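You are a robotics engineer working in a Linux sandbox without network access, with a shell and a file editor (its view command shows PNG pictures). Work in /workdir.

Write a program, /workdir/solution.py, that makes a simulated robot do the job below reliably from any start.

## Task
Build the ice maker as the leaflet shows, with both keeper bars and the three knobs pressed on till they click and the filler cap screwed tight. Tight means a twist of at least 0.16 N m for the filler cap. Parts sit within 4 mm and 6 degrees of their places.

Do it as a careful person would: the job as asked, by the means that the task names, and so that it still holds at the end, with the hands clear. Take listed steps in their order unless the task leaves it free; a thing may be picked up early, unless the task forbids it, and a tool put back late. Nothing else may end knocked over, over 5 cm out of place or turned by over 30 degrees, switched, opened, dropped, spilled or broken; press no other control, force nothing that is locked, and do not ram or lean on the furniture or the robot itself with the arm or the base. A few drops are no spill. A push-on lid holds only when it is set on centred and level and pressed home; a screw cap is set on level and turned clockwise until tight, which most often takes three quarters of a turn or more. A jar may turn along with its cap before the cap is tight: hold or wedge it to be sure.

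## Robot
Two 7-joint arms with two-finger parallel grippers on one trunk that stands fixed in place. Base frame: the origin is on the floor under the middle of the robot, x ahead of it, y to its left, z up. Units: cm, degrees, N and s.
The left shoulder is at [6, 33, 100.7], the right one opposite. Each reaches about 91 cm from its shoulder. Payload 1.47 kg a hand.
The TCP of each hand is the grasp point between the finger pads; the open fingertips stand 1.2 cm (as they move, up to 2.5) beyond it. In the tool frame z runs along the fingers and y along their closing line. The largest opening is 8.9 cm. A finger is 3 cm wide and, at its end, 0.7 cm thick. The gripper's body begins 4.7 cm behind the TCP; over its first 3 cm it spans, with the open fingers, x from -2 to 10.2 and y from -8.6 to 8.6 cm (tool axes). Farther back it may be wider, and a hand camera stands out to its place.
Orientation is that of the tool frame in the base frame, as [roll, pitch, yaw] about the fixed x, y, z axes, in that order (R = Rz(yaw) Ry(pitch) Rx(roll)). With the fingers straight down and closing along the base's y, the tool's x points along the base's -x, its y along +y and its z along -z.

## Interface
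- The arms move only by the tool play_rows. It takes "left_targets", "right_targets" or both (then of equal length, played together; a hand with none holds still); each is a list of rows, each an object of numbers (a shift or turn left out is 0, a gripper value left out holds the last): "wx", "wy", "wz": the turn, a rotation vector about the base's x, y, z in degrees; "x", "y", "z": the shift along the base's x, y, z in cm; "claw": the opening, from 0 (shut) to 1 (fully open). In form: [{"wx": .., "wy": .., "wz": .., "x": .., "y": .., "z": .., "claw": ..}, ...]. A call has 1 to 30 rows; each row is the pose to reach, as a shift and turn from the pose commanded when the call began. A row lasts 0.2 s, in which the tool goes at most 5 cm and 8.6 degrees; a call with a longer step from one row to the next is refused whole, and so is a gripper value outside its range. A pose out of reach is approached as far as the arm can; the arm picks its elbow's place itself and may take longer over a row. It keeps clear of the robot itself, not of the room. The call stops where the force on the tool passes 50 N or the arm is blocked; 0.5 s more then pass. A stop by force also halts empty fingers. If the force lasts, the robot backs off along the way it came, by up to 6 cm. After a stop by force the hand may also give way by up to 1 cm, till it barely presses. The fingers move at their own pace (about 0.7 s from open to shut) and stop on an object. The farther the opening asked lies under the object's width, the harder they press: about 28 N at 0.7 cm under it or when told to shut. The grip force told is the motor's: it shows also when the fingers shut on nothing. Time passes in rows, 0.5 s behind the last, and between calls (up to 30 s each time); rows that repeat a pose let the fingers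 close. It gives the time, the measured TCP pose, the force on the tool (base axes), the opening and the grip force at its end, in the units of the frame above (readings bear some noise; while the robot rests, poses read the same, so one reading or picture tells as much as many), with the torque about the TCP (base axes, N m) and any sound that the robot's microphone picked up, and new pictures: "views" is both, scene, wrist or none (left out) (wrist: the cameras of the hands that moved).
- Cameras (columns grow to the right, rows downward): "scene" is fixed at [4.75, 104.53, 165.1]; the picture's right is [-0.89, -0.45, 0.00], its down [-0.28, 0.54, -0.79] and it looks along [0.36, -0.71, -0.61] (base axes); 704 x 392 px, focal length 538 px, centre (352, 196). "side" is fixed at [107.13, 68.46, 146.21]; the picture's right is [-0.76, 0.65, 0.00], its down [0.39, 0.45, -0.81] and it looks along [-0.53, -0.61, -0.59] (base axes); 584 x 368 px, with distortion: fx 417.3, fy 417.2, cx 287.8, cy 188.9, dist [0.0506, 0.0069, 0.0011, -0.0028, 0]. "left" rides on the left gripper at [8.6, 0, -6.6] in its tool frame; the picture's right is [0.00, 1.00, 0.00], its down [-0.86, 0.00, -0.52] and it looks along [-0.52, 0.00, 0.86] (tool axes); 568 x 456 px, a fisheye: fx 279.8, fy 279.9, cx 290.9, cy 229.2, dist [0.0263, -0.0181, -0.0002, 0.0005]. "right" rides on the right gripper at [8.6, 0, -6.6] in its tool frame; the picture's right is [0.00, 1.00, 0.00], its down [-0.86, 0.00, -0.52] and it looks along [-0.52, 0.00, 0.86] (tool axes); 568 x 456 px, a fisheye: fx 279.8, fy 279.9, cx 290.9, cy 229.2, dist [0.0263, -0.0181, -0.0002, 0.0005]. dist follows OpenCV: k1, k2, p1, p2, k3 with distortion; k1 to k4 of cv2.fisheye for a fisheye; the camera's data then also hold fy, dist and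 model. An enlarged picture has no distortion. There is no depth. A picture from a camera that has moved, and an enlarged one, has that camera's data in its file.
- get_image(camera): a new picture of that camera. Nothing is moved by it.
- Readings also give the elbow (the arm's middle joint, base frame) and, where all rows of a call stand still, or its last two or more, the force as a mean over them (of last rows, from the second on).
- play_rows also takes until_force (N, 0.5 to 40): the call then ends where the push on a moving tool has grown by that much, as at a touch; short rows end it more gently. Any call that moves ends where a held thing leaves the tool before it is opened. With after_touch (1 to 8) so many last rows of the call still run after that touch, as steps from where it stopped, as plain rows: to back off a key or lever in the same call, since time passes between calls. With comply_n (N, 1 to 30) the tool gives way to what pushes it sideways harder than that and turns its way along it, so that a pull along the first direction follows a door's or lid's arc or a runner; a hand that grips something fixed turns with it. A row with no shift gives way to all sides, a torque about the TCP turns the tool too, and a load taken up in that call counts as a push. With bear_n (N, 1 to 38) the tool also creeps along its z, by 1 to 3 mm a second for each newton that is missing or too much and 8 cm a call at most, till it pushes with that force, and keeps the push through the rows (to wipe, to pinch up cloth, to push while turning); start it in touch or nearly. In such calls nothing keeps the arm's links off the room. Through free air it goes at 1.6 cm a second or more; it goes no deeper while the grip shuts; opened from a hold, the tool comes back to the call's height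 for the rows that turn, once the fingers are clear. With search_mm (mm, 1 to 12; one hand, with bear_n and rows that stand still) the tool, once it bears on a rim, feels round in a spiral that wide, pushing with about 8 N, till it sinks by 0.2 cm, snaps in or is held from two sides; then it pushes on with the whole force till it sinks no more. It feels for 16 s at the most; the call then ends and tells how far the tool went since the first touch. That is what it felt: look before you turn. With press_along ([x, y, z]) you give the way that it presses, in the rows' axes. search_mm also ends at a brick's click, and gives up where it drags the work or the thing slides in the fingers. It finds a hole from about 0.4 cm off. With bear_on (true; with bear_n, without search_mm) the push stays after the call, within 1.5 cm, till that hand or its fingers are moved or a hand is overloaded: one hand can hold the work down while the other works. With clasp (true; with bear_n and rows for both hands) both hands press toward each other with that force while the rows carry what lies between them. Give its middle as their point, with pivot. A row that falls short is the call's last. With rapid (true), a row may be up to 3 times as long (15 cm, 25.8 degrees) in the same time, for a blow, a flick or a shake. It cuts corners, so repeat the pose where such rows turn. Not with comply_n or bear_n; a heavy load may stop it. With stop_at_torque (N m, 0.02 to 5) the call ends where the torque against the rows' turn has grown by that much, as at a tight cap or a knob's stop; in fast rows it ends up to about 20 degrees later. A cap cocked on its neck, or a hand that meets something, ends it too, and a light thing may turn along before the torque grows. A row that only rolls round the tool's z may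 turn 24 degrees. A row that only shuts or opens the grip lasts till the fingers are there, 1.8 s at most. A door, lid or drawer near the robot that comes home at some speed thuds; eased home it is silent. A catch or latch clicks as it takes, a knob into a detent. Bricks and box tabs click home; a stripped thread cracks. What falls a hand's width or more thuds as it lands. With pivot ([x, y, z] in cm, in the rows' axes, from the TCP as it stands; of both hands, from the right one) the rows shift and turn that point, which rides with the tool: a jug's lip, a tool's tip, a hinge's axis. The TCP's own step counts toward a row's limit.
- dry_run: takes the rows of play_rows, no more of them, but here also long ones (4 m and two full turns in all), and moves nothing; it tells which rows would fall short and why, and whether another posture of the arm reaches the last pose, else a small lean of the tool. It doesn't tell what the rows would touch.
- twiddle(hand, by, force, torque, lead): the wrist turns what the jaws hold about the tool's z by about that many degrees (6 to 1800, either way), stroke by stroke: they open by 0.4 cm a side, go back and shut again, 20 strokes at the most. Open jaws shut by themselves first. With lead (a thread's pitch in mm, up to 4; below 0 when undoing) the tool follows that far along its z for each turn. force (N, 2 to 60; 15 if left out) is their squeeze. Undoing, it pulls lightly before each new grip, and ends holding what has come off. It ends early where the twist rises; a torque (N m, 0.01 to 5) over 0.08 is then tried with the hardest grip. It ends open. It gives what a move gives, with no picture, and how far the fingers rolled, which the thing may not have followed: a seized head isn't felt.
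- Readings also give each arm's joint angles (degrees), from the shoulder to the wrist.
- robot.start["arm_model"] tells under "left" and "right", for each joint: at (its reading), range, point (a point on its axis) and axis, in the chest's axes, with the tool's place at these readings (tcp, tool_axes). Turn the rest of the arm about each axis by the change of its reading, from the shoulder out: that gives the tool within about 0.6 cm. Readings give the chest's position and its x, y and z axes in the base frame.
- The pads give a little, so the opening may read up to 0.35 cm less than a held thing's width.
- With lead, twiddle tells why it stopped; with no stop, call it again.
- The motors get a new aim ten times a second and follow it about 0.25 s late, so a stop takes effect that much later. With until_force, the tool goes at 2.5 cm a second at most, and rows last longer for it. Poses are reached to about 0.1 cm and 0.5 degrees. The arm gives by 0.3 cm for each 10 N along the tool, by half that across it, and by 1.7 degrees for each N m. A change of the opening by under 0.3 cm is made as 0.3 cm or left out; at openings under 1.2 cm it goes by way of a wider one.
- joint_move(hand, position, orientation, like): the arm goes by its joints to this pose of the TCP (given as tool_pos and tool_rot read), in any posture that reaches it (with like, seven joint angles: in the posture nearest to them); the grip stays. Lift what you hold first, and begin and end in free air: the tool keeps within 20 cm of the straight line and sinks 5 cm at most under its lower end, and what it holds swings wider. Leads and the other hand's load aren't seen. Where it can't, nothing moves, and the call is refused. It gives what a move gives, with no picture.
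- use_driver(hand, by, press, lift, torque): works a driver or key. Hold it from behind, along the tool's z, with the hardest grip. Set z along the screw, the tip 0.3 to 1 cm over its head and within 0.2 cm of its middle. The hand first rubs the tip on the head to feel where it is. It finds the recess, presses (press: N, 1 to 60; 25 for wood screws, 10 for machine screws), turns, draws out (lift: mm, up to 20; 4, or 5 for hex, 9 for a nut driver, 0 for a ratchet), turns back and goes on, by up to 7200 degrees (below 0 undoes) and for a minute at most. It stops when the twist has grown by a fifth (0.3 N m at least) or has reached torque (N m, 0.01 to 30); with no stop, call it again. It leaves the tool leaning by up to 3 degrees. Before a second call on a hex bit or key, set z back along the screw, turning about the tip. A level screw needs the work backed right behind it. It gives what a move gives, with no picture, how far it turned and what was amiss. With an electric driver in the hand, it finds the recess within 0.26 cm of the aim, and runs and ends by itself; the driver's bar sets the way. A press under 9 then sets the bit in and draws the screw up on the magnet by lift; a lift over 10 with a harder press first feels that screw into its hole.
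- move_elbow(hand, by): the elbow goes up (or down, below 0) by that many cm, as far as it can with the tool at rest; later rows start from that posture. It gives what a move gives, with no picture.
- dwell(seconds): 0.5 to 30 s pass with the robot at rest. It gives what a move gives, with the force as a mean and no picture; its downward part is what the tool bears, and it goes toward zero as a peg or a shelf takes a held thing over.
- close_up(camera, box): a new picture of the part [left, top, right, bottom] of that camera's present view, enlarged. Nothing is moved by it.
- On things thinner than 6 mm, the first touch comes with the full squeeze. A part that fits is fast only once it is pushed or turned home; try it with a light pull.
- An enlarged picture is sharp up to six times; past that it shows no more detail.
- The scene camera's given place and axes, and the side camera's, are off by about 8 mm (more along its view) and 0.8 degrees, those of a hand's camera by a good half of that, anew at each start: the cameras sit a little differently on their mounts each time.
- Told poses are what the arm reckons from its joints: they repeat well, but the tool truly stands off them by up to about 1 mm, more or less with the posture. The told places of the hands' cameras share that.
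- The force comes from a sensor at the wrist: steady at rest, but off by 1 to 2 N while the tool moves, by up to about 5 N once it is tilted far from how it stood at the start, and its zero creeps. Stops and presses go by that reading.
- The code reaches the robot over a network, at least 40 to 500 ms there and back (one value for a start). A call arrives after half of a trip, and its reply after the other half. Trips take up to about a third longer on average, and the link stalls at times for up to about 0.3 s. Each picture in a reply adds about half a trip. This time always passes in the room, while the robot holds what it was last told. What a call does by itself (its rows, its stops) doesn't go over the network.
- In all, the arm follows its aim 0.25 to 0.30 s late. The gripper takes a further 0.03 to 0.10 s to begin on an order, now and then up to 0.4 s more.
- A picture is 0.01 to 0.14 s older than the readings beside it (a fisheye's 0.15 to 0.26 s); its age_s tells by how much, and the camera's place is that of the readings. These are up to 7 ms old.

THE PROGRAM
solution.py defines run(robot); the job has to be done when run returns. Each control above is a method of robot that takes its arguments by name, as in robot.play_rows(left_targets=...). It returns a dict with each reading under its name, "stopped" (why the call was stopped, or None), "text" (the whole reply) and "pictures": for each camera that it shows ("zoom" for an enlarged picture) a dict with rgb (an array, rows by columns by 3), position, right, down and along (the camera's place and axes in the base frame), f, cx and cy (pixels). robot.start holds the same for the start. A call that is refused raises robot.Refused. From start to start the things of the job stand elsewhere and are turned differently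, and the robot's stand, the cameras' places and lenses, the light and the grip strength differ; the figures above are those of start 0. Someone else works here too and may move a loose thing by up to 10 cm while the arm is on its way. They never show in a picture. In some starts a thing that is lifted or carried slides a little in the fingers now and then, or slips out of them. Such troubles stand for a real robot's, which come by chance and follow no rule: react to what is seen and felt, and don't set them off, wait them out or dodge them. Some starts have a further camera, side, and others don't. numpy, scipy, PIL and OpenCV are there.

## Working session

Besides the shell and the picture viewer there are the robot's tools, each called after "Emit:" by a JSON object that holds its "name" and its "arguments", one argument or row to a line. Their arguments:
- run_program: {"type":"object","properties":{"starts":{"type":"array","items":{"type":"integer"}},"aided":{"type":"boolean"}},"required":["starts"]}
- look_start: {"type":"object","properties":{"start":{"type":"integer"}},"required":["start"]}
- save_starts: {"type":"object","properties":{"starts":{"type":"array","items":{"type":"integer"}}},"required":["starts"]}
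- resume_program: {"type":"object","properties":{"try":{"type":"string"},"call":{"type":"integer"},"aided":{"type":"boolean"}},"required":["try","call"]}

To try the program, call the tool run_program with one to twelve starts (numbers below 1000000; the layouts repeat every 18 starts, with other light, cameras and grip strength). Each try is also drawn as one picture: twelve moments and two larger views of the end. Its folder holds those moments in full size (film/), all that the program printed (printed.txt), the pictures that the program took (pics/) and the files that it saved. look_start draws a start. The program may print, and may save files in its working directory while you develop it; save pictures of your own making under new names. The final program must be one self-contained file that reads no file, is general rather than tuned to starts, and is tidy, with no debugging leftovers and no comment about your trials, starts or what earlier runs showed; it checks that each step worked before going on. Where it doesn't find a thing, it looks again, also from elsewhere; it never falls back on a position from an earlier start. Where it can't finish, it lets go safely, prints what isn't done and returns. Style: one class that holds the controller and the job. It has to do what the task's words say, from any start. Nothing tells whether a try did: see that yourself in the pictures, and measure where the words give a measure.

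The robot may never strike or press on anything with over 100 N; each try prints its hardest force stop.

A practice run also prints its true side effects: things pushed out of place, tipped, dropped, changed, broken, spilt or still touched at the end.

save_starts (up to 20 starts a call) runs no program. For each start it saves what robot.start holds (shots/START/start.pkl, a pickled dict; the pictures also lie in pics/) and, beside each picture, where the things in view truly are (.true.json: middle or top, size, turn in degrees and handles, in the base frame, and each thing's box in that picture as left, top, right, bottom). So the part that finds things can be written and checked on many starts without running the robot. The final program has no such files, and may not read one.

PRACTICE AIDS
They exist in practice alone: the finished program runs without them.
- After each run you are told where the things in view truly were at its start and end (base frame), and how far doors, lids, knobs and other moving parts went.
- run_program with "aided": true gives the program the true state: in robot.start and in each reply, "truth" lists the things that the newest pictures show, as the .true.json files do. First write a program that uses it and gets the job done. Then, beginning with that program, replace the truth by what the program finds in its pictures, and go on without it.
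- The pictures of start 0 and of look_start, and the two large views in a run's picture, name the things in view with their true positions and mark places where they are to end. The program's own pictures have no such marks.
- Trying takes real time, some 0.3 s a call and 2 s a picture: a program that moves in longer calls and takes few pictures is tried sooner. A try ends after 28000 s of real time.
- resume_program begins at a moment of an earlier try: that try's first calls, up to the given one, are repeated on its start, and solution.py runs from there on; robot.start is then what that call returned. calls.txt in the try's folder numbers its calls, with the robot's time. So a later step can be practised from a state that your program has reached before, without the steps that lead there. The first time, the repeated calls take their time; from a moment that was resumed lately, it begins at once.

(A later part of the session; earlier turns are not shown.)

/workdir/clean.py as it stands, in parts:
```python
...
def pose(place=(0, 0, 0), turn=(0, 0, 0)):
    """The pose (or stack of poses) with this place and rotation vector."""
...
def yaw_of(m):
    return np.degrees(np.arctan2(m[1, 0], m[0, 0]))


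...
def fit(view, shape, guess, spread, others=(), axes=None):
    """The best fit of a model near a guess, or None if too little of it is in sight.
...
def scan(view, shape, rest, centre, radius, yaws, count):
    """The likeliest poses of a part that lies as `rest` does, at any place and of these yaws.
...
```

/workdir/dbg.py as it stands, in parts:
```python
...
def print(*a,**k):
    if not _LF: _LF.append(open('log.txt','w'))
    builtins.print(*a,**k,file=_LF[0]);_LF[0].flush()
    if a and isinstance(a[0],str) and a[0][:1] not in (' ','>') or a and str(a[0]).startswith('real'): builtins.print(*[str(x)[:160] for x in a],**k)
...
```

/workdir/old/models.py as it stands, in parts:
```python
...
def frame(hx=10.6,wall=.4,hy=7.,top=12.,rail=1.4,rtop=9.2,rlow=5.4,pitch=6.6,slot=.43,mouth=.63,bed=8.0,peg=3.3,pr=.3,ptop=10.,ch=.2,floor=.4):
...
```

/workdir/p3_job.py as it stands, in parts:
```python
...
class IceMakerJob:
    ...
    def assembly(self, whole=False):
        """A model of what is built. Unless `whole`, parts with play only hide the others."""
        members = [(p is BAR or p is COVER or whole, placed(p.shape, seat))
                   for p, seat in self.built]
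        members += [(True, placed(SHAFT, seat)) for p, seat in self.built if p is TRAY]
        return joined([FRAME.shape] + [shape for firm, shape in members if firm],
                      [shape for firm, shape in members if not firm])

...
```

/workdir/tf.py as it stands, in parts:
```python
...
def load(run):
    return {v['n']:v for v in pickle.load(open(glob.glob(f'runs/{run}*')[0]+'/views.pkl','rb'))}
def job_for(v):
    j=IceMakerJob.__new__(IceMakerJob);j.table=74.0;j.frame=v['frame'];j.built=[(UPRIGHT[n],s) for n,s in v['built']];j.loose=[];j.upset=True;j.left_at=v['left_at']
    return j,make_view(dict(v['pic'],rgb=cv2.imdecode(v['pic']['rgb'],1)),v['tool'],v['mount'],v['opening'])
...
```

```bash
cd /workdir && sed -n 901,1270p p3_job.py
```

```text
    def let_go(self, retreat=5 * Z):
        part, self.left_at = self.held.part, self.held_pose()
        self.held = self.way_out = None
        self.set_opening(part.hand, part.opening)
        self.move(part.hand, shifted(self.tool(part.hand), retreat))

    def press_home(self, way, **steps):
        """Presses with the shut right fingers on a part that lies at `way`, harder by these steps
        of the hands, and eases off again. Tells whether it has clicked."""
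        self.way_out = "right", self.tool("right")
        self.set_opening("right", 0)
        if self.opening("right") > 0.5:
            raise RuntimeError("the fingers caught it again")
        unloaded = vec(*self.state["right_contact_force"])
        self.move("right", shifted(self.tool("right"), way), pace=0.25, until_force=6)
        for count in range(1, 13):
            self.nudge(**steps)
            force = norm(unloaded - self.state["right_contact_force"])
            if self.clicked or force > PRESS_FORCE or self.state["stopped"]:
                break
        if not self.state["stopped"]:
            self.nudge(**{hand: -count * step for hand, step in steps.items()})
        self.move(*self.way_out, pace=1)
        self.way_out = None
        return self.clicked

    def put_back(self):
        held = self.held
        self.carry(held.source)
        self.move_held(shifted(held.source, -1.0 * Z), pace=0.5, until_force=4)
        self.let_go()
        self.loose.append(Record(part=held.part, pose=held.source, score=1))

    def tip_over(self):
        """Lays a part that had fallen on a vacant place, and turns it if it lay on a wrong side."""
        part, grip = self.held.part, inv(self.held.pose)
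        self.move_held(shifted(self.held_pose(), -5 * self.tool(part.hand)[:3, 2]), until_force=8)
        goals = [pose(place + 4.5 * Z, Z * yaw) @ pose(turn=X * -part.tipping)
                 for place in self.vacant for yaw in ANY_YAW]
        for goal in sorted(goals, key=lambda m: self.awkwardness(part, shifted(m, -2 * Z) @ grip)):
            if self.reaches(part.hand, goal @ grip, shifted(goal, 6 * Z) @ grip):
                self.carry(goal)
                self.move_held(goal)
                self.move_held(shifted(goal, -4.6 * Z), pace=0.3, until_force=3)
                self.let_go(-6 * self.tool(part.hand)[:3, 2])
                return
        raise RuntimeError("no room to turn it over")

    def make_room(self, part, lying, grip):
        """Drags the frame away from a part that lies too near it to be gripped, if need be."""
        def is_free(frame):
            return (self.room_at(room, carried(frame, FOOTPRINT)) > 0.4
                    and not self.is_over_frame(part, self.frame @ inv(frame) @ lying, 7.5))

        def serves(frame):
            return (all(is_free(between(self.frame, frame, share)) for share in (0.1, 0.5, 1))
                    and self.room_beside(part, lying @ grip, frame) > 0.6)

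        if (self.room_beside(part, lying @ grip, self.frame) > 0 or self.is_over_frame(part, lying)
                or not self.missing(COVER)):
            return False
        room, shifts = self.room_map(self.bare), rectangle(-12, 16, -12, 16)
        places = self.frame[:3, 3] + shifts
        stretch = overreach(part.hand, places)
        usable = (stretch < 5) & (places[:, 0] > self.edge + 10.5) & (abs(places[:, 1] - 8) < 12)
        goals = (shifted(self.frame, shifts[k])
                 for k in np.argsort(norm(shifts, axis=1) + 2 * stretch) if usable[k])
        goal, plan = next(filter(serves, goals), None), self.plan_grip(FRAME_BY_WALL, self.frame)
        if goal is None or not plan:
            return False
        self.loose.append(Record(part=part, pose=lying, score=2))
        self.park("right")
        try:
            self.grasp(*plan)
            self.move_held(goal, pace=0.5, until_force=15)
            self.frame = levelled(self.held_pose(), self.table)
        finally:
            self.held = self.way_out = None
            self.set_opening("left", FRAME_BY_WALL.opening)
            self.park("left")
        self.missed = []
        self.find_frame(part.hand)
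        return True

    def recover(self, hand):
        """Backs off after a setback. A part still held is put back if it has had one before."""
        self.upset = True
        if not self.holds():
            if self.held:
                self.left_at, self.held = self.held_pose(), None
            self.set_opening(hand, min(FULL_OPENING, self.opening(hand) + 1.5))
        way_out, self.way_out = self.way_out, None
        if way_out:
            self.move(*way_out, pace=1)
        if self.held:
            self.held.setbacks += 1
            if self.held.setbacks > 1:
                self.put_back()

    def attempts(self, hand, what, step, count=6):
        """Tries a step until it goes through. A search in vain uses up several attempts."""
        failures = 0
        while failures < count:
            try:
                if failures:
                    self.recover(hand)
                if failures and not self.held:
                    self.find_frame(hand)
                return step()
            except self.troubles as trouble:
                print(f"{what}: {trouble}")
                failures += 4 if isinstance(trouble, LookupError) else 1
        self.recover(hand)
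        raise RuntimeError(f"{what} has failed too often")

    def check_seat(self, view, part, seat):
        """Judges whether a part that was let go sits in its place; if not, notes it as loose."""
        self.track(view, [(part.shape, self.frame @ seat)])
        found = favoured(*(fit(view, part.shape, self.frame @ seat, (shift,) * 3 + (turn,) * 3,
                               self.in_the_way()) for shift, turn in ((0.12, 1), (0.5, 4))))
        if found and found.agreement > 0.5:
            if is_near(found.pose, self.frame @ seat, 0.33, 3 if part.is_long else 5):
                return
            self.loose.append(Record(part=part, pose=found.pose, score=2))
        raise RuntimeError("it does not sit in its place")

    def bring(self, part, seat):
        """Fetches a part, unless it is held, and aims it at its seat. Returns the grip."""
        for _ in range(5):
            if not self.held:
                plan = self.locate(part, self.frame @ seat @ pose(part.aim))
                if self.make_room(*plan):
                    continue
                self.grasp(*plan)
            if self.held.part is part:
                break
            self.tip_over()
        else:
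            raise RuntimeError("it does not come to lie the right way up")
        if gap(self.held_pose(), self.aim_pose(seat))[0] > 6:
            self.carry(self.aim_pose(seat))
        self.aim(seat)
        self.clicked = False
        return inv(self.held.pose)

    # ------------------------------------------------------------------------ the steps

    def move_frame(self, yaw, wish, front, hand):
        """Stands the frame on a free place, in two lifts if no one grip reaches both places."""
        goal = self.free_place(yaw, wish, front, hand)
        if not self.plan_grip(FRAME, self.frame, goal):
            halfway = yaw_of(between(self.frame, goal, 0.5))
            self.lift_frame_to(self.free_place(halfway, (self.edge + 14, wish[1]), 0))
        self.lift_frame_to(goal)

    def lift_frame_to(self, goal):
        def step():
            if not self.held:
                plan = self.examine(FRAME, self.frame, goal)
                if not plan:
                    raise RuntimeError("it is not where it was")
                self.frame = plan[1]
                self.grasp(*plan)
            rider = self.held.pose
            swept = np.concatenate([carried(tool @ rider, np.r_[FOOTPRINT, FOOTPRINT - Y])
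                                    for tool in self.route("left", goal @ inv(rider), rider)])
            is_free = self.room_at(self.room_map(self.bare), swept) > 0.5
            self.carry(goal, 1.5 if is_free else OVER_PARTS)
            self.frame = levelled(self.held_pose(), self.table)
            self.lower(goal, 5)
            self.frame = self.stand = goal
            self.let_go()

        self.attempts("left", "moving the frame", step)
        self.left_at, self.upset = None, False

    def stand_frame_for_drawer(self):
        """Turns the frame's opening toward the robot, with room for the drawer in front of it."""
        self.survey()
        for _ in range(3):
            self.move_frame(-90, (max(55, self.edge + 20), 8), 14, "left")
            views = self.attempts("left", "calibrating", lambda: self.calibrate(
                "left", ((180, 31), (270, 5), (90, 45), (20, 0))))
            if self.faces_right(views):
                return
            self.frame = self.frame @ pose(turn=Z * 180)
        raise RuntimeError("the frame's opening is not to be seen")

    def insert_drawer(self, part, seat):
        """Leads the drawer in as far as the hand can follow it, then pushes it home."""
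        if not self.held and not is_near(self.frame, self.stand, 3, 12):
            self.stand_frame_for_drawer()
        elif not self.held and self.left_at is not None and self.push_drawer_home("left"):
            return
        self.bring(part, seat)
        self.settle("left", self.frame @ seat @ pose((0, -14.4, 0.25)) @ inv(self.held.pose))
        self.move_held(self.frame @ seat @ pose((0, -9.5, 0.25)), pace=0.5, until_force=5)
        self.move_held(self.frame @ seat @ pose((0, -9.5, -0.3)), pace=0.2, until_force=3)
        self.let_go()
        if not self.push_drawer_home("left"):
            raise RuntimeError("it is not in the frame")

    def push_drawer_home(self, hand):
        """Pushes with the open fingers beside the handle; tells whether it is seen to be home."""
        def pusher(depth):
            return self.frame @ downward((0, -8.7 - depth, 3.3), 270, 35)

        pushed = False
        for _ in range(5):
            self.fly(hand, shifted(pusher(9), 13 * Z), FULL_OPENING)
            view = self.look(hand, np.r_[extent(FRAME, self.frame),
                                         extent(DRAWER, self.frame @ pose(-10 * Y))], 1)
            if not self.track(view, spread=1.2):
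                self.find_frame(hand)
                continue
            guesses = [self.frame @ pose((0, -depth, 0.5 - depth / 30), X * depth / 5)
                       for depth in range(0, 15, 2)]
            found = best_of(fit(view, DRAWER.shape, m, (0.15, 0.7, 0.1, 1, 0.3, 1.5),
                                [(FRAME.shape, self.frame)], m) for m in guesses)
            if not found or found.agreement < 0.5 or found.tint < 0.5:
                break
            depth = -(inv(self.frame) @ found.pose)[1, 3]
            if depth < (0.6 if pushed else 0.25):
                return True
            if depth > 12.6:
                self.loose.append(Record(part=DRAWER, pose=found.pose, score=2))
                break
            self.go(hand, shifted(pusher(depth + 2), 5 * Z))
            self.way_out = hand, self.tool(hand)
            self.go(hand, pusher(depth + 2), until_force=5)
            self.move(hand, pusher(-0.6), pace=0.4, rest=3, until_force=6)
            self.way_out, pushed = None, True
            self.go(hand, pusher(2.5), shifted(pusher(3), 6 * Z))
        return False

    def stand_frame_for_parts(self):
        """Turns the frame's front to the right, so one hand can back what the other presses."""
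        self.move_frame(0, (self.edge + 13, -4), 5, "right")
        self.park("left")
        self.attempts("right", "calibrating", lambda: self.calibrate(
            "right", ((180, 31), (90, 5), (270, 45), (270, 0))))
        if not self.attempts("right", DRAWER.name, lambda: self.push_drawer_home("right")):
            print("The drawer is not seen to be home.")
        view = self.overview("right", self.edge + 22, -22)
        for kind in (TRAY, BAR, KNOB, STRAINER, CAP):
            self.take_note(view, kind)
        right, left = ZONES["right"]
        self.zones["right"] = min([right] + [thing.pose[1, 3] - 12 for thing in self.loose]), left

    def insert_resting(self, part, seat):
        """Sets down a part that only lies in its seat, feeling for the seat if it rests high."""
        grip = self.bring(part, seat)
        if self.lower(self.frame @ seat) > 0.3:
            self.move(part.hand, rest=6, bear_n=8, search_mm=3, press_along=[0, 0, -1])
            if (self.held_pose() - self.frame @ seat)[2, 3] > 0.4:
                raise RuntimeError("it rests too high")
        self.let_go()
        self.check_seat(self.hover(part, self.frame @ seat, self.frame @ seat @ grip), part, seat)

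    def insert_bar(self, part, seat):
        self.bring(part, seat)
        if self.lower(self.frame @ seat) > 0.45:
            raise RuntimeError("the holes missed the pegs")
        self.let_go(1.8 * Z)
        if not self.press_home(-1.0 * Z, right=-0.35 * Z):
            self.loose.append(Record(part=part, pose=self.frame @ seat, score=2))
            raise RuntimeError("no click")

    def insert_knob(self, part, seat):
        """Sets a knob on its shaft and presses it home while the left hand backs the frame."""
        def way_left():
            return (self.frame @ seat - self.held_pose())[:3, 3] @ inward

        grip = self.bring(part, seat)
        inward = self.frame[:3, 1]
        brace = self.frame @ downward((0.9 * seat[0, 3], 9.3, 9.2), 270, -20)
        self.fly("left", shifted(brace, 2.5 * inward), 4)
        self.move("left", brace, pace=0.5, until_force=3)
        try:
            self.settle("right", self.frame @ seat @ pose(-2.2 * Y) @ grip)
            self.move_held(self.frame @ seat @ pose(0.5 * Y), pace=0.25, until_force=7)
            if way_left() > 0.3:
                self.move("right", rest=6, bear_n=12, search_mm=3, press_along=inward.tolist())
            if way_left() > 0.45:
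                raise RuntimeError("the bore missed the shaft")
            self.let_go((carried(grip, 2.4 * Z)[1] + 4.1) * -inward)
            clicked = self.press_home(2 * inward, right=0.4 * inward, left=-0.45 * inward)
        finally:
            self.move("left", shifted(brace, 4 * inward))
        view = self.view_frame("right", yaw_of(self.frame) + 270, 20)
        if not self.track(view, spread=1.2):
            self.find_frame("right")
        if not clicked:
            self.check_seat(view, part, seat)

    def screw_cap(self):
        """Turns the cap down in strokes, pressing so that the frame does not turn along."""
        def twist():
            return self.state["left_torque"][2] - unloaded

        self.park("right")
        part, grip = CAP_ON_NECK, CAP_ON_NECK.grips[0]
        at = self.frame @ SEATS[CAP.name][0]
        found = fit(self.hover(part, at, at @ grip), part.shape, at, (0.4, 0.4, 0.3, 2, 2, 0.1))
        if not found or found.agreement < 0.6:
            raise RuntimeError("it is not to be seen on the neck")
        start = levelled(found.pose) @ grip
        self.go("left", shifted(start, 4 * Z))
        self.way_out = "left", self.tool("left")
        self.go("left", start, until_force=5)
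        for _ in range(9):
            self.settle("left", start)
            unloaded = self.state["left_torque"][2]
            self.set_opening("left", 0)
            if self.move("left", spun(self.tool("left"), -116), spin=4, rest=0, bear_n=10,
                         stop_at_torque=CAP_TORQUE / 2):
                for _ in range(15):
                    self.command("play_rows", left_targets=[{"wz": -1.5}] * 3, bear_n=12)
                    if twist() > CAP_TORQUE:
                        self.cap_tight = True
                        break
            start = pose((self.tool("left") - start)[:3, 3]) @ start
            self.set_opening("left", part.opening)
            if self.cap_tight:
                break
            self.go("left", start, spin=20)
        else:
            raise RuntimeError("it does not get tight")
        self.way_out = None
        self.move("left", shifted(self.tool("left"), 6 * Z))

    def install(self, part, insert):
        """Has `insert` put all parts of a kind in their seats."""
        self.park("left" if part.hand == "right" else "right")
        for seat in SEATS[part.name]:
            self.attempts(part.hand, part.name, lambda: insert(part, seat), count=10)
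            self.built.append((part, seat))
            self.keep_best(part, self.missing(part))
            self.left_at, self.missed = None, []
        self.upset = False

    def build(self):
        self.stand_frame_for_drawer()
        self.install(DRAWER, self.insert_drawer)
        self.stand_frame_for_parts()
        self.install(TRAY, self.insert_resting)
        self.install(BAR, self.insert_bar)
        self.install(KNOB, self.insert_knob)
        self.install(COVER, self.insert_resting)
        self.install(STRAINER, self.insert_resting)
        self.install(CAP, self.insert_resting)
        self.attempts("left", "screwing the cap", self.screw_cap, count=3)

    def run(self):
        def lay_down():
            if self.held:
                self.put_back()

        for stage in (self.build, lay_down, lambda: self.park("right"), lambda: self.park("left")):
            try:
                stage()
            except self.troubles as trouble:
                print(f"Stopped: {trouble}")
        undone = [kind.name for kind in (DRAWER, TRAY, BAR, KNOB, COVER, STRAINER, CAP)
                  if self.missing(kind)] + ["screwing the cap tight"] * (not self.cap_tight)
        print("Not done: " + ", ".join(undone) if undone else "The ice maker is built.")


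def run(robot):
    IceMakerJob(robot).run()
```

```bash
cd /workdir && cat dbg.py tf.py m2.py
```

```text
# ======================= DEV ONLY =======================
import pickle, time, functools
LOG=[];PICS=[];CNT=[0]
import builtins
_LF=[]
def print(*a,**k):
    if not _LF: _LF.append(open('log.txt','w'))
    builtins.print(*a,**k,file=_LF[0]);_LF[0].flush()
    if a and isinstance(a[0],str) and a[0][:1] not in (' ','>') or a and str(a[0]).startswith('real'): builtins.print(*[str(x)[:160] for x in a],**k)
NAMES={id(p.shape):p.name for p in (FRAME,DRAWER,TRAY,BAR,KNOB,COVER,STRAINER,CAP)}
NAMES.update({id(p.shape):p.name+n for p,n in zip(FALLEN,'Up Down 73 141 Side Over SideA SideB Side'.split())})
def _r(a,n=2): return np.round(np.array(a,float),n).tolist()
def _overlay(view,items):
    im=view.image.clip(0,255).astype(np.uint8).copy()
    for sh,m,others in items:
        i=visible_edges(view,sh,m,others)
        if not len(i): continue
        P,T=outline(sh.edges[i],m,view.camera[:3,3]);sl=max(1.1,.04/pixel_size(view,m));n,d,w=nearest_edges(view,P,T,round(2*sl))
        for p,dd,ww in zip(project(view,P),d,w): cv2.circle(im,(int(p[0]*16),int(p[1]*16)),10,(0,255,0) if abs(dd)<sl and ww>.08 else (255,0,0),-1,cv2.LINE_8,4)
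    return im[...,::-1]
_fit=fit
def fit(view,shape,guess,spread,others=(),axes=None):
    f=_fit(view,shape,guess,spread,others,axes);name=NAMES.get(id(shape),'asm')
    if f:
        if not hasattr(view,'best'): view.best={}
        k=(name,tuple((f.pose[:2,3]//4).tolist())) if view.wide else name
        if k not in view.best or f.score>view.best[k][0].score: view.best[k]=(f,shape,others)
        if not view.wide and not QUIET[0]: _pf(name,f,guess,view)
    elif not view.wide and not QUIET[0]: print('    fit',name,'None')
    return f
QUIET=[0]
def _pf(name,f,guess,view):
    print('    fit#%d %s at %s %s moved %s %s a%.2f n%d t%.2f k%s s%.2f'%(view.n,name,_r(f.pose[:3,3]),_r(turn_of(f.pose),1),_r(f.pose[:3,3]-guess[:3,3]),_r(turn_of(f.pose@inv(guess)),1),f.agreement,f.count,f.tint,None if f.key is None else round(f.key,2),f.score))
_mv=make_view
def make_view(picture,tool,mount,opening):
    while len(PICS)>6: _flush(PICS.pop(0))
    v=_mv(picture,tool,mount,opening);CNT[0]+=1;v.n=CNT[0];v.wide=False;v.pic=picture;v.mount=mount;PICS.append(v);return v
def _flush(v):
    cv2.imwrite('f%03d.jpg'%v.n,_overlay(v,[(sh,f.pose,o) for f,sh,o in getattr(v,'best',{}).values() if not v.wide or f.agreement>.5]),[1,92])
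    LOG.append(dict(n=v.n,pic=dict(v.pic,rgb=cv2.imencode('.png',v.pic['rgb'])[1]),tool=v.tool,mount=v.mount,opening=v.opening,truth=v.truth,hand=v.hand,frame=v.frame,held=v.held,built=v.built,left_at=v.left_at,wide=v.wide,best={k:f.pose for k,(f,_,_) in getattr(v,'best',{}).items()}))
class Proxy:
    def __init__(s,robot): s.r=robot;s.start=robot.start;s.Refused=robot.Refused;s.truth=None;s.n=0
    def __getattr__(s,name):
        def call(**kw):
            s.n+=1
            drop=name=='play_rows' and DROP[0] is not None
            if drop:
                key=[k for k in kw if k.endswith('targets')][0];rows=kw[key];k=2+int(DROP[0]*(len(rows)-2));rows=rows[:k+2];rows[min(k,len(rows)-1)]=dict(rows[min(k,len(rows)-1)],claw=DROP[1]);kw[key]=rows;DROP[0]=None
            try: r=getattr(s.r,name)(**kw)
            except s.Refused as e:
                print('  REFUSED',name,str(e)[:300]);raise
            if drop:
                print('  DROP at row',k,r['text'].count('thud'));r=s.r.play_rows(**{key:[{'claw':0}]});r['stopped']='the held thing left the tool (emulated)'
            if name=='close_up': s.truth=r.get('truth');return r
            h=kw.get('hand') or ('right' if 'right_targets' in kw else 'left')
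            extra=[l[:150] for l in r['text'].split('\n') if not l.startswith(('left_','right_','chest','t:')) and 'joints allow' not in l and 'stops so far' not in l]
            opt={k:v for k,v in kw.items() if k in('until_force','bear_n','search_mm','stop_at_torque')}
            print('   c%d %s %s %s %s F%s T%s w%.2f q%s e%s t%.0f %s %s'%(s.n,name[:5],h[0],_r(r[h+'_tool_pos']),_r(r[h+'_tool_rot'],1),_r(r[h+'_contact_force'],1),r[h+'_torque'],r[h+'_gripper_width'],[int(a) for a in r[h+'_joint angles']],[int(a) for a in r[h+'_elbow'][1:]],r['t'],opt or '',extra or '') if True else '')
            return r
        return call
J=IceMakerJob
def wrap(name,after=None,quiet=False):
    f=getattr(J,name)
    @functools.wraps(f)
    def g(self,*a,**k):
        if not quiet: print('>',name,*[x.name if hasattr(x,'name') else _r(x[:3,3],1)+[round(yaw_of(x))] if isinstance(x,np.ndarray) and x.shape==(4,4) else '' for x in a])
        r=f(self,*a,**k)
        if after: after(self,r,*a)
        return r
    setattr(J,name,g)
for n in 'lift_frame_to bring aim examine find_frame put_back check_seat push_drawer_home recover screw_cap tip_over'.split(): wrap(n)
def _ov(self,v,*a): v.wide=True
wrap('overview',_ov,True)
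def _lk(self,v,*a):
    v.left_at=self.left_at
    v.truth=self.robot.truth;v.hand=a[0];v.frame=self.frame;v.held=self.held and (self.held.part.name,self.held.pose.copy());v.built=[(p.name,s) for p,s in self.built]
    if v.truth and TRUTH: print('    truth#%d'%v.n,[(t['name'].split()[-1],t['centre'],t['yaw'],t['tilt']) for t in v.truth if 'centre' in t and norm(vec(*t['centre'])-np.mean(a[1],axis=0))<7 and 'board' not in t['name']])
wrap('look',_lk,True)
wrap('spot',lambda s,r,v,p,*c: print('  spot#%d'%v.n,[(NAMES[id(t.part.shape)],_r(t.pose[:3,3],1),round(yaw_of(t.pose)),round(float(t.score),2)) for t in r]),True)
wrap('calibrate',lambda s,r,h,a: print('  CAL',h,_r((inv(CAMERA_MOUNT)@s.mounts[h])[:3,3],3),_r(turn_of(inv(CAMERA_MOUNT)@s.mounts[h]),3),'frame',_r(s.frame[:3,3],3),round(yaw_of(s.frame),2)))
def _sv(s,r): print('  edge',s.edge,'wood',s.wood,'frame',_r(s.frame[:3,3]),yaw_of(s.frame));cv2.imwrite('map.png',(s.bare*160+s.seen*80).astype(np.uint8).T[::-1,::-1])
wrap('survey',_sv)
wrap('plan_pick',lambda s,r,p,*a: r and r[0] is not p and print('  HEMMED',p.name,_r((inv(s.frame)@r[1])[:3,3],1),'heading %.0f lean %.0f'%(heading_of(inv(s.frame)@r[1]@r[2]),angle_between(r[2][:3,2],-Z))),True)
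wrap('make_room',lambda s,r,p,*a: r and print('  MADE ROOM',_r(s.frame[:3,3]),round(yaw_of(s.frame),1)),True)
wrap('faces_right',lambda s,r,v: print('  faces_right',r),True)
wrap('lower',lambda s,r,*a: print('  LOWER rest %.2f'%r,'rel',_r((inv(s.frame)@s.held_pose())[:3,3])),True)
wrap('press_home',lambda s,r,*a: print('  PRESS',r),True)
wrap('measure_held',lambda s,r,v: print('  HELD',_r(s.held.pose[:3,3]),_r(turn_of(s.held.pose),1)),True)
_me=J.measure
def _measure(self,view,part,guess):
    QUIET[0]=1;r=_me(self,view,part,guess);QUIET[0]=0;name=NAMES[id(part.shape)]
    if not view.wide:
        if r: _pf(name,r,guess,view)
        elif name in getattr(view,'best',{}) and self.left_at is None: print('    REJECTED',end='');_pf(name,view.best[name][0],guess,view)
    return r
J.measure=_measure
_ls=least_squares
def least_squares(*a,**k):
    r=_ls(*a,**k);print('  cal cost %.1f'%r.cost);return r
TRUTH=True
DROP=[None,0];TUMBLE=False;KNOB_OFF=0
P_DROP={};P_AIM={};LATE=.55;P_HEM={}
_carry=J.carry
def carry(self,*a):
    import zlib
    if not hasattr(self,'rng'): self.rng=np.random.default_rng(zlib.crc32(self.robot.start['pictures']['scene']['rgb'].tobytes()));self.drops={};self.tumbled=set()
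    p=self.held.part;k=(p.name,len(self.built));up=p is UPRIGHT[p.name]
    if TUMBLE and up and not p.is_long and k not in self.tumbled:
        self.tumbled.add(k);place=self.vacant[self.rng.integers(len(self.vacant))]
        az=np.degrees(np.arctan2(place[1]+33,place[0]-6))
        g=downward(place+7*Z,180+az+self.rng.uniform(-30,30),70)@self.held.pose
        _carry(self,g);self.move_held(shifted(g,(place[2]+3.5-g[2,3])*Z));self.set_opening('right',p.width+2);self.move('right',shifted(self.tool('right'),5*Z));self.set_opening('right',0);print('  TUMBLED')
        raise RuntimeError('tumbled')
    if up and k not in self.tumbled and (self.tumbled.add(k) or self.rng.random()<P_HEM.get(p.name,0)):
        u=self.rng.uniform
        if p is BAR: rel=pose((u(-2,2),u(-14,-10.6),10),Z*u(-5,5))
        elif p is TRAY: rel=pose((u(14,15.5),u(-6,2),9),Z*u(-6,6))
        else: rel=pose([(u(12.6,13.5),u(-5,5),11),(u(-8,8),u(9,10),11)][self.rng.integers(2)],Z*u(-10,10))
        _carry(self,self.frame@rel);print('  DROP hemmed',_r((inv(self.frame)@self.held_pose())[:3,3]))
        self.set_opening(p.hand,p.width+2);self.move(p.hand,shifted(self.tool(p.hand),2*Z));self.set_opening(p.hand,0);self.held.pose=self.held.pose@pose(-2*Z)
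        raise RuntimeError('it slipped out (emulated)')
    if p is not FRAME and up and self.drops.get(k,0)<(2 if p.is_long else 1) and self.rng.random()<P_DROP.get(p.name,0):
        self.drops[k]=self.drops.get(k,0)+1;DROP[:]=self.rng.uniform(LATE,1),min(1,(p.width+2)/FULL_OPENING)
    return _carry(self,*a)
J.carry=carry
_aim=J.aim;AIMED=set()
def aim(self,seat):
    p=self.held.part;k=(p.name,len(self.built));drop=k not in AIMED and p is not DRAWER and self.rng.random()<P_AIM.get(p.name,0);AIMED.add(k)
    if drop and self.rng.random()<.3: self.move_held(between(self.held_pose(),self.aim_pose(seat),self.rng.random()))
    else:
        _aim(self,seat)
        if drop: self.move_held(between(self.held_pose(),self.frame@seat@(pose(-1.8*Y) if p is KNOB else pose(2.2*Z)),self.rng.random()))
    if drop:
        print('  DROP at aim',_r((inv(self.frame)@self.held_pose())[:3,3]));self.set_opening(p.hand,p.width+2);self.move(p.hand,shifted(self.tool(p.hand),4*Z));self.set_opening(p.hand,0);self.held.pose=self.held.pose@pose(-4*Z)
        raise RuntimeError('it slipped out (emulated)')
    if p is KNOB and KNOB_OFF:
        o=self.rng.normal(size=3)*KNOB_OFF*vec(1,0,1);print('  KNOB_OFF',_r(o));self.held.pose=self.held.pose@pose(o)
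J.aim=aim
_grasp=J.grasp;FLIPPED=set()
def grasp(self,part,lying,grip):
    if TUMBLE and (part is FALLEN[2] or part is FALLEN[4]) and part.name not in FLIPPED:
        FLIPPED.add(part.name);print('  FLIPPING')
        part,lying,grip=self.plan_grip(part,lying@pose(turn=Z*180),None)
    return _grasp(self,part,lying,grip)
J.grasp=grasp
def run(robot):
    t=time.time();job=J(Proxy(robot))
    try: job.run()
    finally:
        for v in PICS: _flush(v)
        pickle.dump(LOG,open('views.pkl','wb'))
        print('real %.0f s, cpu %.0f s, pictures %d, calls %d, %d MB'%(time.time()-t,time.process_time(),CNT[0],job.robot.n,__import__('resource').getrusage(0).ru_maxrss//1024))
import sys,pickle,glob,time,cv2,numpy as np
from clean import *
def load(run):
    return {v['n']:v for v in pickle.load(open(glob.glob(f'runs/{run}*')[0]+'/views.pkl','rb'))}
def job_for(v):
    j=IceMakerJob.__new__(IceMakerJob);j.table=74.0;j.frame=v['frame'];j.built=[(UPRIGHT[n],s) for n,s in v['built']];j.loose=[];j.upset=True;j.left_at=v['left_at']
    return j,make_view(dict(v['pic'],rgb=cv2.imdecode(v['pic']['rgb'],1)),v['tool'],v['mount'],v['opening'])
if __name__=='__main__':
    V=load(sys.argv[1])
    for n in map(int,sys.argv[2:]):
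        j,view=job_for(V[n]);t=[t for t in V[n]['truth'] if t['name'].endswith('frame')][0];print(n,t['centre'],t['yaw'])
        last=j.frame;asm=j.assembly();full=joined([FRAME.shape]+[placed(p.shape,s) for p,s in j.built if p is not DRAWER])
        for name,m in (('asm',asm),('full',full)):
            t0=time.time();c=scan(view,m,pose(Z*74),last[:2,3],25,yaw_of(last)+np.arange(-87,90,3),6)
            for g in c+[pose((*t['centre'][:2],74),Z*t['yaw'])]:
                f=fit(view,asm,g,(.5,.5,.04,.1,.1,2));print('  ',name,np.round(g[:2,3],1),round(yaw_of(g)),f and (np.round(f.pose[:2,3],1),round(f.agreement,2),f.count))
from tf import *
import re
for run in sys.argv[1:]:
  V=load(run);d=glob.glob(f'runs/{run}*')[0];L=open(d+'/log.txt').read().split('\n')
  ns=sorted({int(re.search(r'spot#(\d+)',l)[1]) for l in L if 'spot#' in l})
  ns=[n for n in ns if V[n]['left_at'] is not None and V[n]['wide'] and sum(p=='tray' for p,_ in V[n]['built'])==3 and sum(p=='keeper bar' for p,_ in V[n]['built'])<2]
  for n in ns[:8:2]+ns[9::5][:2]:
    j,view=job_for(V[n]);j.missed=[];j.edge=float([l for l in L if l.startswith('  edge')][0].split()[1]);j.grid=table_grid((55,5),50,74,CELL)
    j.bare=(cv2.imread(d+'/map.png',0)[::-1,::-1].T>150);j.take_note(view,BAR)
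    print(run,n,'TRUTH',[(t['centre'],t['yaw'],t['tilt']) for t in V[n]['truth'] if t['name'].endswith('bar')],'frame',np.round(j.frame[:2,3],1))
    for t in j.loose: print('     ','up  ' if t.part is BAR else 'side',np.round(t.pose[:3,3],1),round(yaw_of(t.pose)),'a%.2f t%.2f k%s s%.2f'%(t.agreement,t.tint,t.key and round(t.key,2),t.score),flush=True)
```

```bash
cd /workdir && ls runs | tail -14 && grep -v '^   c' runs/029_start131/log.txt | cut -c1-200 | head -60
```

```text
028_start123
028_start125
029_start126
029_start127
029_start128
029_start129
029_start130
029_start131
029_start132
029_start133
029_start134
029_start135
029_start136
029_start137
> survey
  spot#1 [('frame', [58.0, 9.0, 73.3], 86, 1.22)]
  faces_right True
  spot#1 [('drawer', [58.2, -9.9, 74.0], 90, 1.02)]
  spot#2 [('drawer', [59.9, -10.3, 74.8], 0, 0.89)]
  spot#3 [('drawer', [46.7, 35.9, 74.3], -90, 1.36)]
  spot#3 [('cover', [66.9, 34.0, 74.0], 90, 1.3)]
  edge 33.5 wood -0.19044343 frame [58.01, 9.01, 74.0] 85.71434550471544
> lift_frame_to [55.0, 9.0, 74.0, -90]
> examine frame [58.0, 9.0, 74.0, 86] [55.0, 9.0, 74.0, -90]
    REJECTED    fit#4 frame at [57.95, 9.01, 74.08] [-0.1, 0.1, 84.8] moved [-0.06, 0.0, 0.08] [-0.1, 0.0, -0.9] a0.32 n525 t0.56 kNone s0.48
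    REJECTED    fit#5 frame at [58.09, 9.01, 73.65] [0.3, 0.1, 82.3] moved [0.08, 0.0, -0.35] [0.1, 0.2, -3.4] a0.22 n780 t0.53 kNone s0.36
moving the frame: it is not where it was
> recover 
> find_frame 
moving the frame: the frame is not to be seen
> recover 
> find_frame 
moving the frame: the frame is not to be seen
> recover 
> find_frame 
moving the frame: the frame is not to be seen
> recover 
> find_frame 
moving the frame: the frame is not to be seen
> recover 
> find_frame 
moving the frame: the frame is not to be seen
> recover 
Stopped: moving the frame has failed too often
Not done: drawer, tray, keeper bar, knob, cover, strainer, filler cap, screwing the cap tight
real 497 s, cpu 55 s, pictures 40, calls 125, 210 MB
```

```bash
cd /workdir && grep -v '^   c' runs/029_start137/log.txt | cut -c1-200 | head -40; echo ------; grep -n 'bring cover' runs/029_start130/log.txt; awk '/bring cover/{f=1} f' runs/029_start130/log.txt | cut -c1-230 | head -50
```

```text
> survey
  spot#1 [('frame', [53.9, 24.5, 74.0], 89, 0.82)]
  spot#2 [('frame', [71.5, 7.0, 73.9], 96, 1.25)]
  faces_right True
  spot#1 [('drawer', [54.1, 25.3, 74.8], -91, 1.19)]
  spot#2 [('drawer', [70.5, -14.5, 74.0], 1, 0.89)]
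  spot#3 [('drawer', [70.6, -14.8, 73.9], 2, 1.02)]
  spot#4 [('drawer', [54.2, 25.7, 74.8], -91, 1.28)]
  spot#4 [('cover', [74.1, 35.5, 74.8], 90, 1.37)]
  edge 44.5 wood -0.18991412 frame [71.48, 6.97, 74.0] 95.6339593673214
> lift_frame_to [63.5, 3.0, 74.0, -90]
> examine frame [71.5, 7.0, 74.0, 96] [63.5, 3.0, 74.0, -90]
    REJECTED    fit#5 frame at [70.87, 7.4, 73.85] [-0.0, -0.1, 97.8] moved [-0.62, 0.43, -0.15] [0.1, -0.1, 2.2] a0.30 n608 t0.50 kNone s0.43
    REJECTED    fit#6 frame at [70.95, 7.33, 73.68] [0.3, -0.2, 93.8] moved [-0.53, 0.36, -0.32] [0.3, 0.1, -1.9] a0.26 n801 t0.50 kNone s0.39
moving the frame: it is not where it was
> recover 
> find_frame 
> examine frame [77.5, 4.5, 74.0, 98] [63.5, 3.0, 74.0, -90]
moving the frame: it is not where it was
> recover 
> find_frame 
> examine frame [77.5, 4.5, 74.0, 98] [63.5, 3.0, 74.0, -90]
moving the frame: it is not where it was
> recover 
> find_frame 
> examine frame [77.5, 4.5, 74.0, 98] [63.5, 3.0, 74.0, -90]
moving the frame: it is not where it was
> recover 
> find_frame 
> examine frame [77.5, 4.5, 74.0, 98] [63.5, 3.0, 74.0, -90]
moving the frame: it is not where it was
> recover 
> find_frame 
> examine frame [77.5, 4.5, 74.0, 98] [63.5, 3.0, 74.0, -90]
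moving the frame: it is not where it was
> recover 
Stopped: moving the frame has failed too often
Not done: drawer, tray, keeper bar, knob, cover, strainer, filler cap, screwing the cap tight
real 195 s, cpu 33 s, pictures 11, calls 39, 208 MB
------
467:> bring cover [0.0, 0.0, 10.2, 0]
> bring cover [0.0, 0.0, 10.2, 0]
> examine cover [69.4, 40.3, 74.3, 80] [53.4, 14.0, 91.2, 0]
   c319 play_ l [47.34, 27.26, 98.09] [179.7, 19.9, 90.4] F[0.0, 0.2, 0.0] T[-0.03, 0.01, 0.02] w3.95 q[-53, -15, 47, 126, 33, 70, 69] e[27, 129] t633  
   c320 joint l [66.43, 40.8, 98.01] [179.9, 0.3, -10.5] F[-0.2, 0.2, 0.0] T[-0.01, -0.02, 0.01] w3.95 q[-26, 30, 27, 76, -13, 76, -10] e[39, 123] t636  
   c321 play_ l [66.35, 40.88, 85.83] [-179.9, -0.1, -10.4] F[-0.1, 0.0, 0.3] T[0.02, -0.01, 0.01] w6.47 q[-26, 35, 24, 89, -16, 58, -8] e[40, 121] t638  
    fit#44 cover at [69.08, 40.66, 74.21] [0.1, 0.1, 80.0] moved [-0.28, 0.39, -0.12] [0.1, 0.1, 0.4] a0.51 n314 t1.00 k0.12 s0.80
   c323 play_ l [65.37, 34.82, 87.86] [-179.9, -0.1, -10.4] F[-0.2, 0.0, -0.2] T[0.02, -0.01, 0.02] w6.47 q[-22, 30, 26, 93, -15, 59, -2] e[38, 123] t640  
    REJECTED    fit#45 cover at [69.22, 40.06, 74.2] [1.0, -1.0, 79.8] moved [-0.13, -0.21, -0.13] [1.4, -0.2, 0.2] a0.52 n342 t1.00 k0.16 s0.82
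   c325 play_ l [65.31, 34.85, 97.99] [-179.9, -0.2, -10.4] F[-0.2, 0.3, -0.5] T[-0.03, -0.03, 0.02] w6.47 q[-22, 26, 26, 83, -12, 73, -4] e[37, 125] t643  
   c326 joint l [63.53, 40.21, 98.06] [179.9, -19.9, 0.0] F[-0.1, -0.9, 0.6] T[0.16, 0.04, 0.07] w6.47 q[-65, 14, 60, 112, -15, 41, 2] e[39, 128] t645  
   c327 play_ l [63.47, 40.33, 96.85] [-179.9, -20.2, -0.1] F[-0.3, -0.8, 0.4] T[0.14, 0.01, 0.07] w8.89 q[-64, 15, 59, 113, -16, 39, 3] e[40, 128] t646  
  spot#46 [('cover', [62.9, 42.2, 74.8], 79, 1.33)]
> examine cover [62.9, 42.2, 74.8, 79] [53.4, 14.0, 91.2, 0]
   c329 play_ l [63.54, 40.32, 98.03] [180.0, -20.2, 0.0] F[-0.4, -0.6, 0.4] T[0.12, 0.0, 0.07] w8.89 q[-64, 14, 60, 112, -15, 41, 2] e[39, 128] t650  
   c330 joint l [60.02, 42.82, 98.09] [-179.8, 0.0, -11.2] F[-0.2, 0.2, 0.3] T[-0.02, -0.02, 0.01] w8.89 q[-46, 18, 42, 95, -13, 70, -12] e[40, 127] t652  
   c331 play_ l [59.92, 42.74, 86.19] [179.5, 0.1, -11.7] F[-0.3, 0.2, 0.2] T[-0.02, -0.04, 0.01] w6.47 q[-43, 26, 37, 106, -19, 54, -9] e[42, 125] t653  
    fit#47 cover at [62.87, 42.14, 74.77] [-0.0, 0.1, 78.7] moved [-0.03, -0.07, -0.03] [-0.0, 0.1, 0.1] a0.95 n315 t1.00 k0.97 s1.29
   c333 play_ l [62.88, 42.19, 84.26] [-179.8, 0.0, -11.3] F[0.1, 0.0, 0.1] T[0.01, 0.02, 0.02] w6.47 q[-38, 32, 35, 99, -22, 54, -5] e[42, 122] t655  
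   c334 play_ l [62.88, 42.13, 79.31] [-179.8, -0.1, -11.2] F[-0.1, 0.0, 0.1] T[0.01, -0.01, 0.01] w6.47 q[-38, 37, 33, 101, -27, 49, -3] e[43, 121] t659 {'until_force': 5} 
   c335 play_ l [62.88, 42.17, 79.33] [-179.8, -0.1, -11.2] F[-0.4, -0.1, 0.0] T[0.13, 0.02, 0.02] w4.21 q[-38, 37, 33, 101, -27, 49, -3] e[43, 121] t661  
   c336 play_ l [53.36, 24.0, 95.74] [-179.9, 0.0, -89.4] F[-0.3, 0.0, -1.3] T[-0.01, -0.04, 0.02] w4.21 q[-58, 9, 72, 115, -9, 62, -71] e[35, 129] t668  
   c337 play_ l [53.29, 19.95, 95.8] [-179.7, -0.3, -89.4] F[-0.1, -0.2, -1.3] T[0.02, -0.01, 0.02] w4.21 q[-52, 12, 71, 113, -12, 63, -64] e[36, 128] t669  
> aim [0.0, 0.0, 10.2, 0]
   c338 play_ l [53.38, 20.11, 95.78] [-179.8, -0.3, -89.4] F[-0.5, 0.2, -1.3] T[-0.02, -0.07, 0.02] w4.21 q[-51, 12, 71, 113, -12, 63, -64] e[36, 129] t670 {'until_force': 6} 
    fit#48 cover at [53.36, 20.07, 91.26] [-0.3, 0.2, 0.4] moved [0.02, -0.02, 0.04] [-0.2, 0.1, -0.0] a0.86 n344 t1.00 k0.72 s1.20
    fit#48 cover at [53.36, 20.07, 91.26] [-0.3, 0.2, 0.4] moved [0.01, -0.02, 0.04] [-0.2, 0.1, -0.0] a0.86 n344 t1.00 k0.69 s1.20
    fit#48 cover at [53.36, 20.07, 91.26] [-0.3, 0.2, 0.4] moved [0.01, -0.02, 0.04] [-0.2, 0.1, -0.0] a0.86 n344 t1.00 k0.69 s1.20
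  HELD [0.02, 0.03, 4.52] [127.2, -126.9, 0.4]
    fit#48 asm at [53.24, 14.11, 73.98] [0.0, 0.0, 0.5] moved [-0.14, 0.09, -0.03] [0.0, 0.0, 0.1] a0.93 n560 t1.00 kNone s1.21
   c340 play_ l [53.26, 14.11, 90.9] [-179.6, 0.3, -89.7] F[-0.3, 0.1, -1.3] T[-0.01, -0.05, 0.01] w4.21 q[-35, 21, 63, 113, -23, 59, -51] e[36, 127] t673  
   c341 play_ l [53.23, 14.14, 91.0] [-179.5, -0.1, -89.2] F[0.1, 0.2, -1.2] T[-0.03, 0.02, 0.02] w4.21 q[-36, 21, 63, 113, -22, 58, -51] e[36, 127] t674  
   c342 play_ l [53.24, 14.15, 90.91] [-179.6, 0.3, -89.7] F[-0.3, 0.1, -1.3] T[0.0, -0.04, 0.02] w4.21 q[-35, 21, 63, 113, -23, 59, -51] e[36, 127] t675  
   c343 play_ l [53.28, 14.14, 89.35] [-179.9, 0.2, -89.5] F[-0.2, 0.0, -0.9] T[-0.08, -0.07, 0.06] w4.21 q[-34, 23, 61, 113, -24, 57, -50] e[37, 126] t678 {'until_force': 4} ["stopped in row 9 (left hand): the force on the tool c
  LOWER rest 0.61 rel [0.01, 0.03, 10.81]
   c344 play_ l [53.26, 13.77, 89.04] [-179.7, 0.2, -88.8] F[1.4, 1.8, 4.3] T[-0.01, -0.2, 0.24] w4.21 q[-32, 22, 60, 114, -24, 56, -49] e[36, 126] t696 {'bear_n': 8, 'search_mm': 3} ['the left tool went since the first touch: [0.
   c345 play_ l [53.19, 13.78, 89.03] [-179.6, 0.2, -88.8] F[-0.2, 0.1, 0.0] T[-0.02, -0.04, 0.02] w6.53 q[-32, 22, 60, 114, -24, 56, -49] e[36, 126] t698  
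   c346 play_ l [53.13, 13.64, 93.84] [-179.8, -0.1, -89.3] F[-0.4, 0.1, 0.3] T[-0.01, -0.06, 0.01] w6.53 q[-35, 18, 63, 110, -18, 62, -53] e[35, 127] t699  
   c347 play_ l [53.23, 17.14, 95.62] [-179.5, 0.0, -89.1] F[0.0, -0.1, 0.0] T[0.03, -0.01, 0.02] w6.53 q[-42, 12, 65, 111, -13, 63, -60] e[35, 128] t700  
> check_seat  cover [0.0, 0.0, 10.2, 0]
    fit asm None
    fit#49 cover at [53.2, 13.78, 84.18] [0.1, 0.1, -0.3] moved [-0.05, -0.33, -0.04] [0.1, 0.1, -0.8] a0.95 n326 t1.00 k1.0 s1.28
    fit#49 cover at [53.19, 13.78, 84.18] [0.1, 0.1, -0.3] moved [-0.05, -0.33, -0.04] [0.1, 0.1, -0.8] a0.95 n326 t1.00 k1.0 s1.32
cover: it does not sit in its place
> recover 
   c349 play_ l [53.23, 17.11, 95.63] [-179.5, 0.0, -89.2] F[-0.2, 0.0, 0.1] T[0.01, -0.03, 0.02] w8.03 q[-42, 12, 65, 111, -13, 63, -60] e[35, 128] t702  
> find_frame 
   c350 play_ l [53.23, 17.08, 98.09] [-179.5, 0.0, -89.2] F[-0.4, 0.2, -0.1] T[-0.01, -0.06, 0.02] w8.03 q[-43, 10, 66, 109, -10, 66, -62] e[34, 129] t703  
   c351 joint l [47.42, 14.11, 98.0] [-180.0, -20.0, -0.1] F[-0.3, -0.9, 0.4] T[0.16, 0.01, 0.08] w8.03 q[68, -18, -37, 135, -30, 45, 48] e[39, 129] t706  
   c352 play_ l [47.4, 14.16, 96.85] [-180.0, -20.0, -0.1] F[-0.1, -0.8, 0.3] T[0.13, 0.03, 0.08] w8.89 q[67, -17, -37, 136, -30, 43, 49] e[38, 129] t708  
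   c354 play_ l [47.42, 14.14, 98.07] [-180.0, -20.0, -0.1] F[-0.3, -0.8, 0.1] T[0.14, -0.01, 0.07] w8.89 q[67, -18, -37, 135, -30, 45, 48] e[39, 129] t711  
```

```bash
cd /workdir && cat > tf3.py <<'EOF'
from tf import *
V=load(sys.argv[1])
for n in map(int,sys.argv[2:]):
    j,view=job_for(V[n]);print(n,np.round(j.frame[:2,3],1),round(yaw_of(j.frame)))
    asm=j.assembly()
    c=scan(view,j.assembly(whole=True),pose(Z*74),j.frame[:2,3],25,yaw_of(j.frame)+np.arange(-87,90,3),6)
    for name,sp in (('tight',(.5,.5,.04,.1,.1,2)),('loose',(.5,.5,.4,.6,.6,2))):
        fs=[f for f in (fit(view,asm,g,sp) for g in [j.frame,*c]) if f and f.count>180]
        fs.sort(key=lambda f:-f.score)
        print('  ',name,[(np.round(f.pose[:3,3],1).tolist(),round(yaw_of(f.pose)),round(float(f.agreement),2),f.count) for f in fs[:3]])
EOF
python tf3.py 029_start131 6 7 8 9 10 11 12; python tf3.py 029_start137 7
```

```text
6 [58.  9.] 86
   tight [([49.8, 8.3, 73.8], 82, 0.71, 724), ([50.1, 10.9, 73.8], 83, 0.58, 766), ([50.3, 13.0, 73.9], 84, 0.44, 661)]
   loose [([49.5, 8.5, 73.3], 82, 0.96, 722), ([49.8, 10.8, 73.3], 82, 0.62, 772), ([50.1, 12.5, 73.4], 83, 0.57, 683)]
7 [58.  9.] 86
   tight [([49.6, 8.6, 73.9], 83, 0.64, 774), ([49.3, 4.7, 73.9], 82, 0.55, 785), ([49.6, 11.0, 74.0], 92, 0.34, 764)]
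   loose [([49.6, 8.4, 73.4], 82, 0.98, 780), ([49.0, 4.7, 73.3], 82, 0.66, 792), ([49.5, 11.1, 73.9], 92, 0.34, 764)]
8 [58.  9.] 86
   tight [([49.5, 8.7, 73.8], 82, 0.64, 843), ([48.5, 3.4, 74.0], 82, 0.43, 820), ([40.7, 4.4, 74.0], 90, 0.32, 731)]
   loose [([49.5, 8.5, 73.3], 82, 0.99, 835), ([49.0, 4.3, 73.3], 82, 0.67, 837), ([51.0, 19.0, 73.2], 82, 0.51, 600)]
9 [58.  9.] 86
   tight [([48.6, 25.4, 74.0], 172, 0.28, 632), ([48.6, 23.4, 74.0], 170, 0.28, 636), ([54.5, 22.7, 74.1], 173, 0.28, 730)]
   loose [([48.5, 23.4, 73.9], 172, 0.36, 635), ([48.7, 25.7, 73.6], 174, 0.27, 640), ([54.7, 22.7, 74.0], 173, 0.28, 730)]
10 [58.  9.] 86
   tight [([58.2, 7.6, 74.0], 83, 0.37, 242), ([40.6, 12.3, 74.0], 89, 0.3, 574), ([50.6, 21.8, 74.0], 10, 0.26, 655)]
   loose [([40.6, 15.5, 73.4], 90, 0.41, 611), ([40.8, 12.6, 74.0], 90, 0.38, 584), ([58.2, 7.6, 74.2], 83, 0.35, 236)]
11 [58.  9.] 86
   tight []
   loose []
12 [58.  9.] 86
   tight []
   loose []
7 [71.5  7. ] 96
   tight [([77.5, 4.5, 73.9], 98, 0.98, 627), ([78.0, 0.5, 73.9], 98, 0.78, 531), ([76.9, 8.8, 73.9], 98, 0.67, 698)]
   loose [([77.6, 4.6, 73.8], 98, 0.94, 627), ([78.0, 0.5, 73.8], 98, 0.75, 532), ([76.9, 8.8, 73.9], 98, 0.65, 698)]
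```

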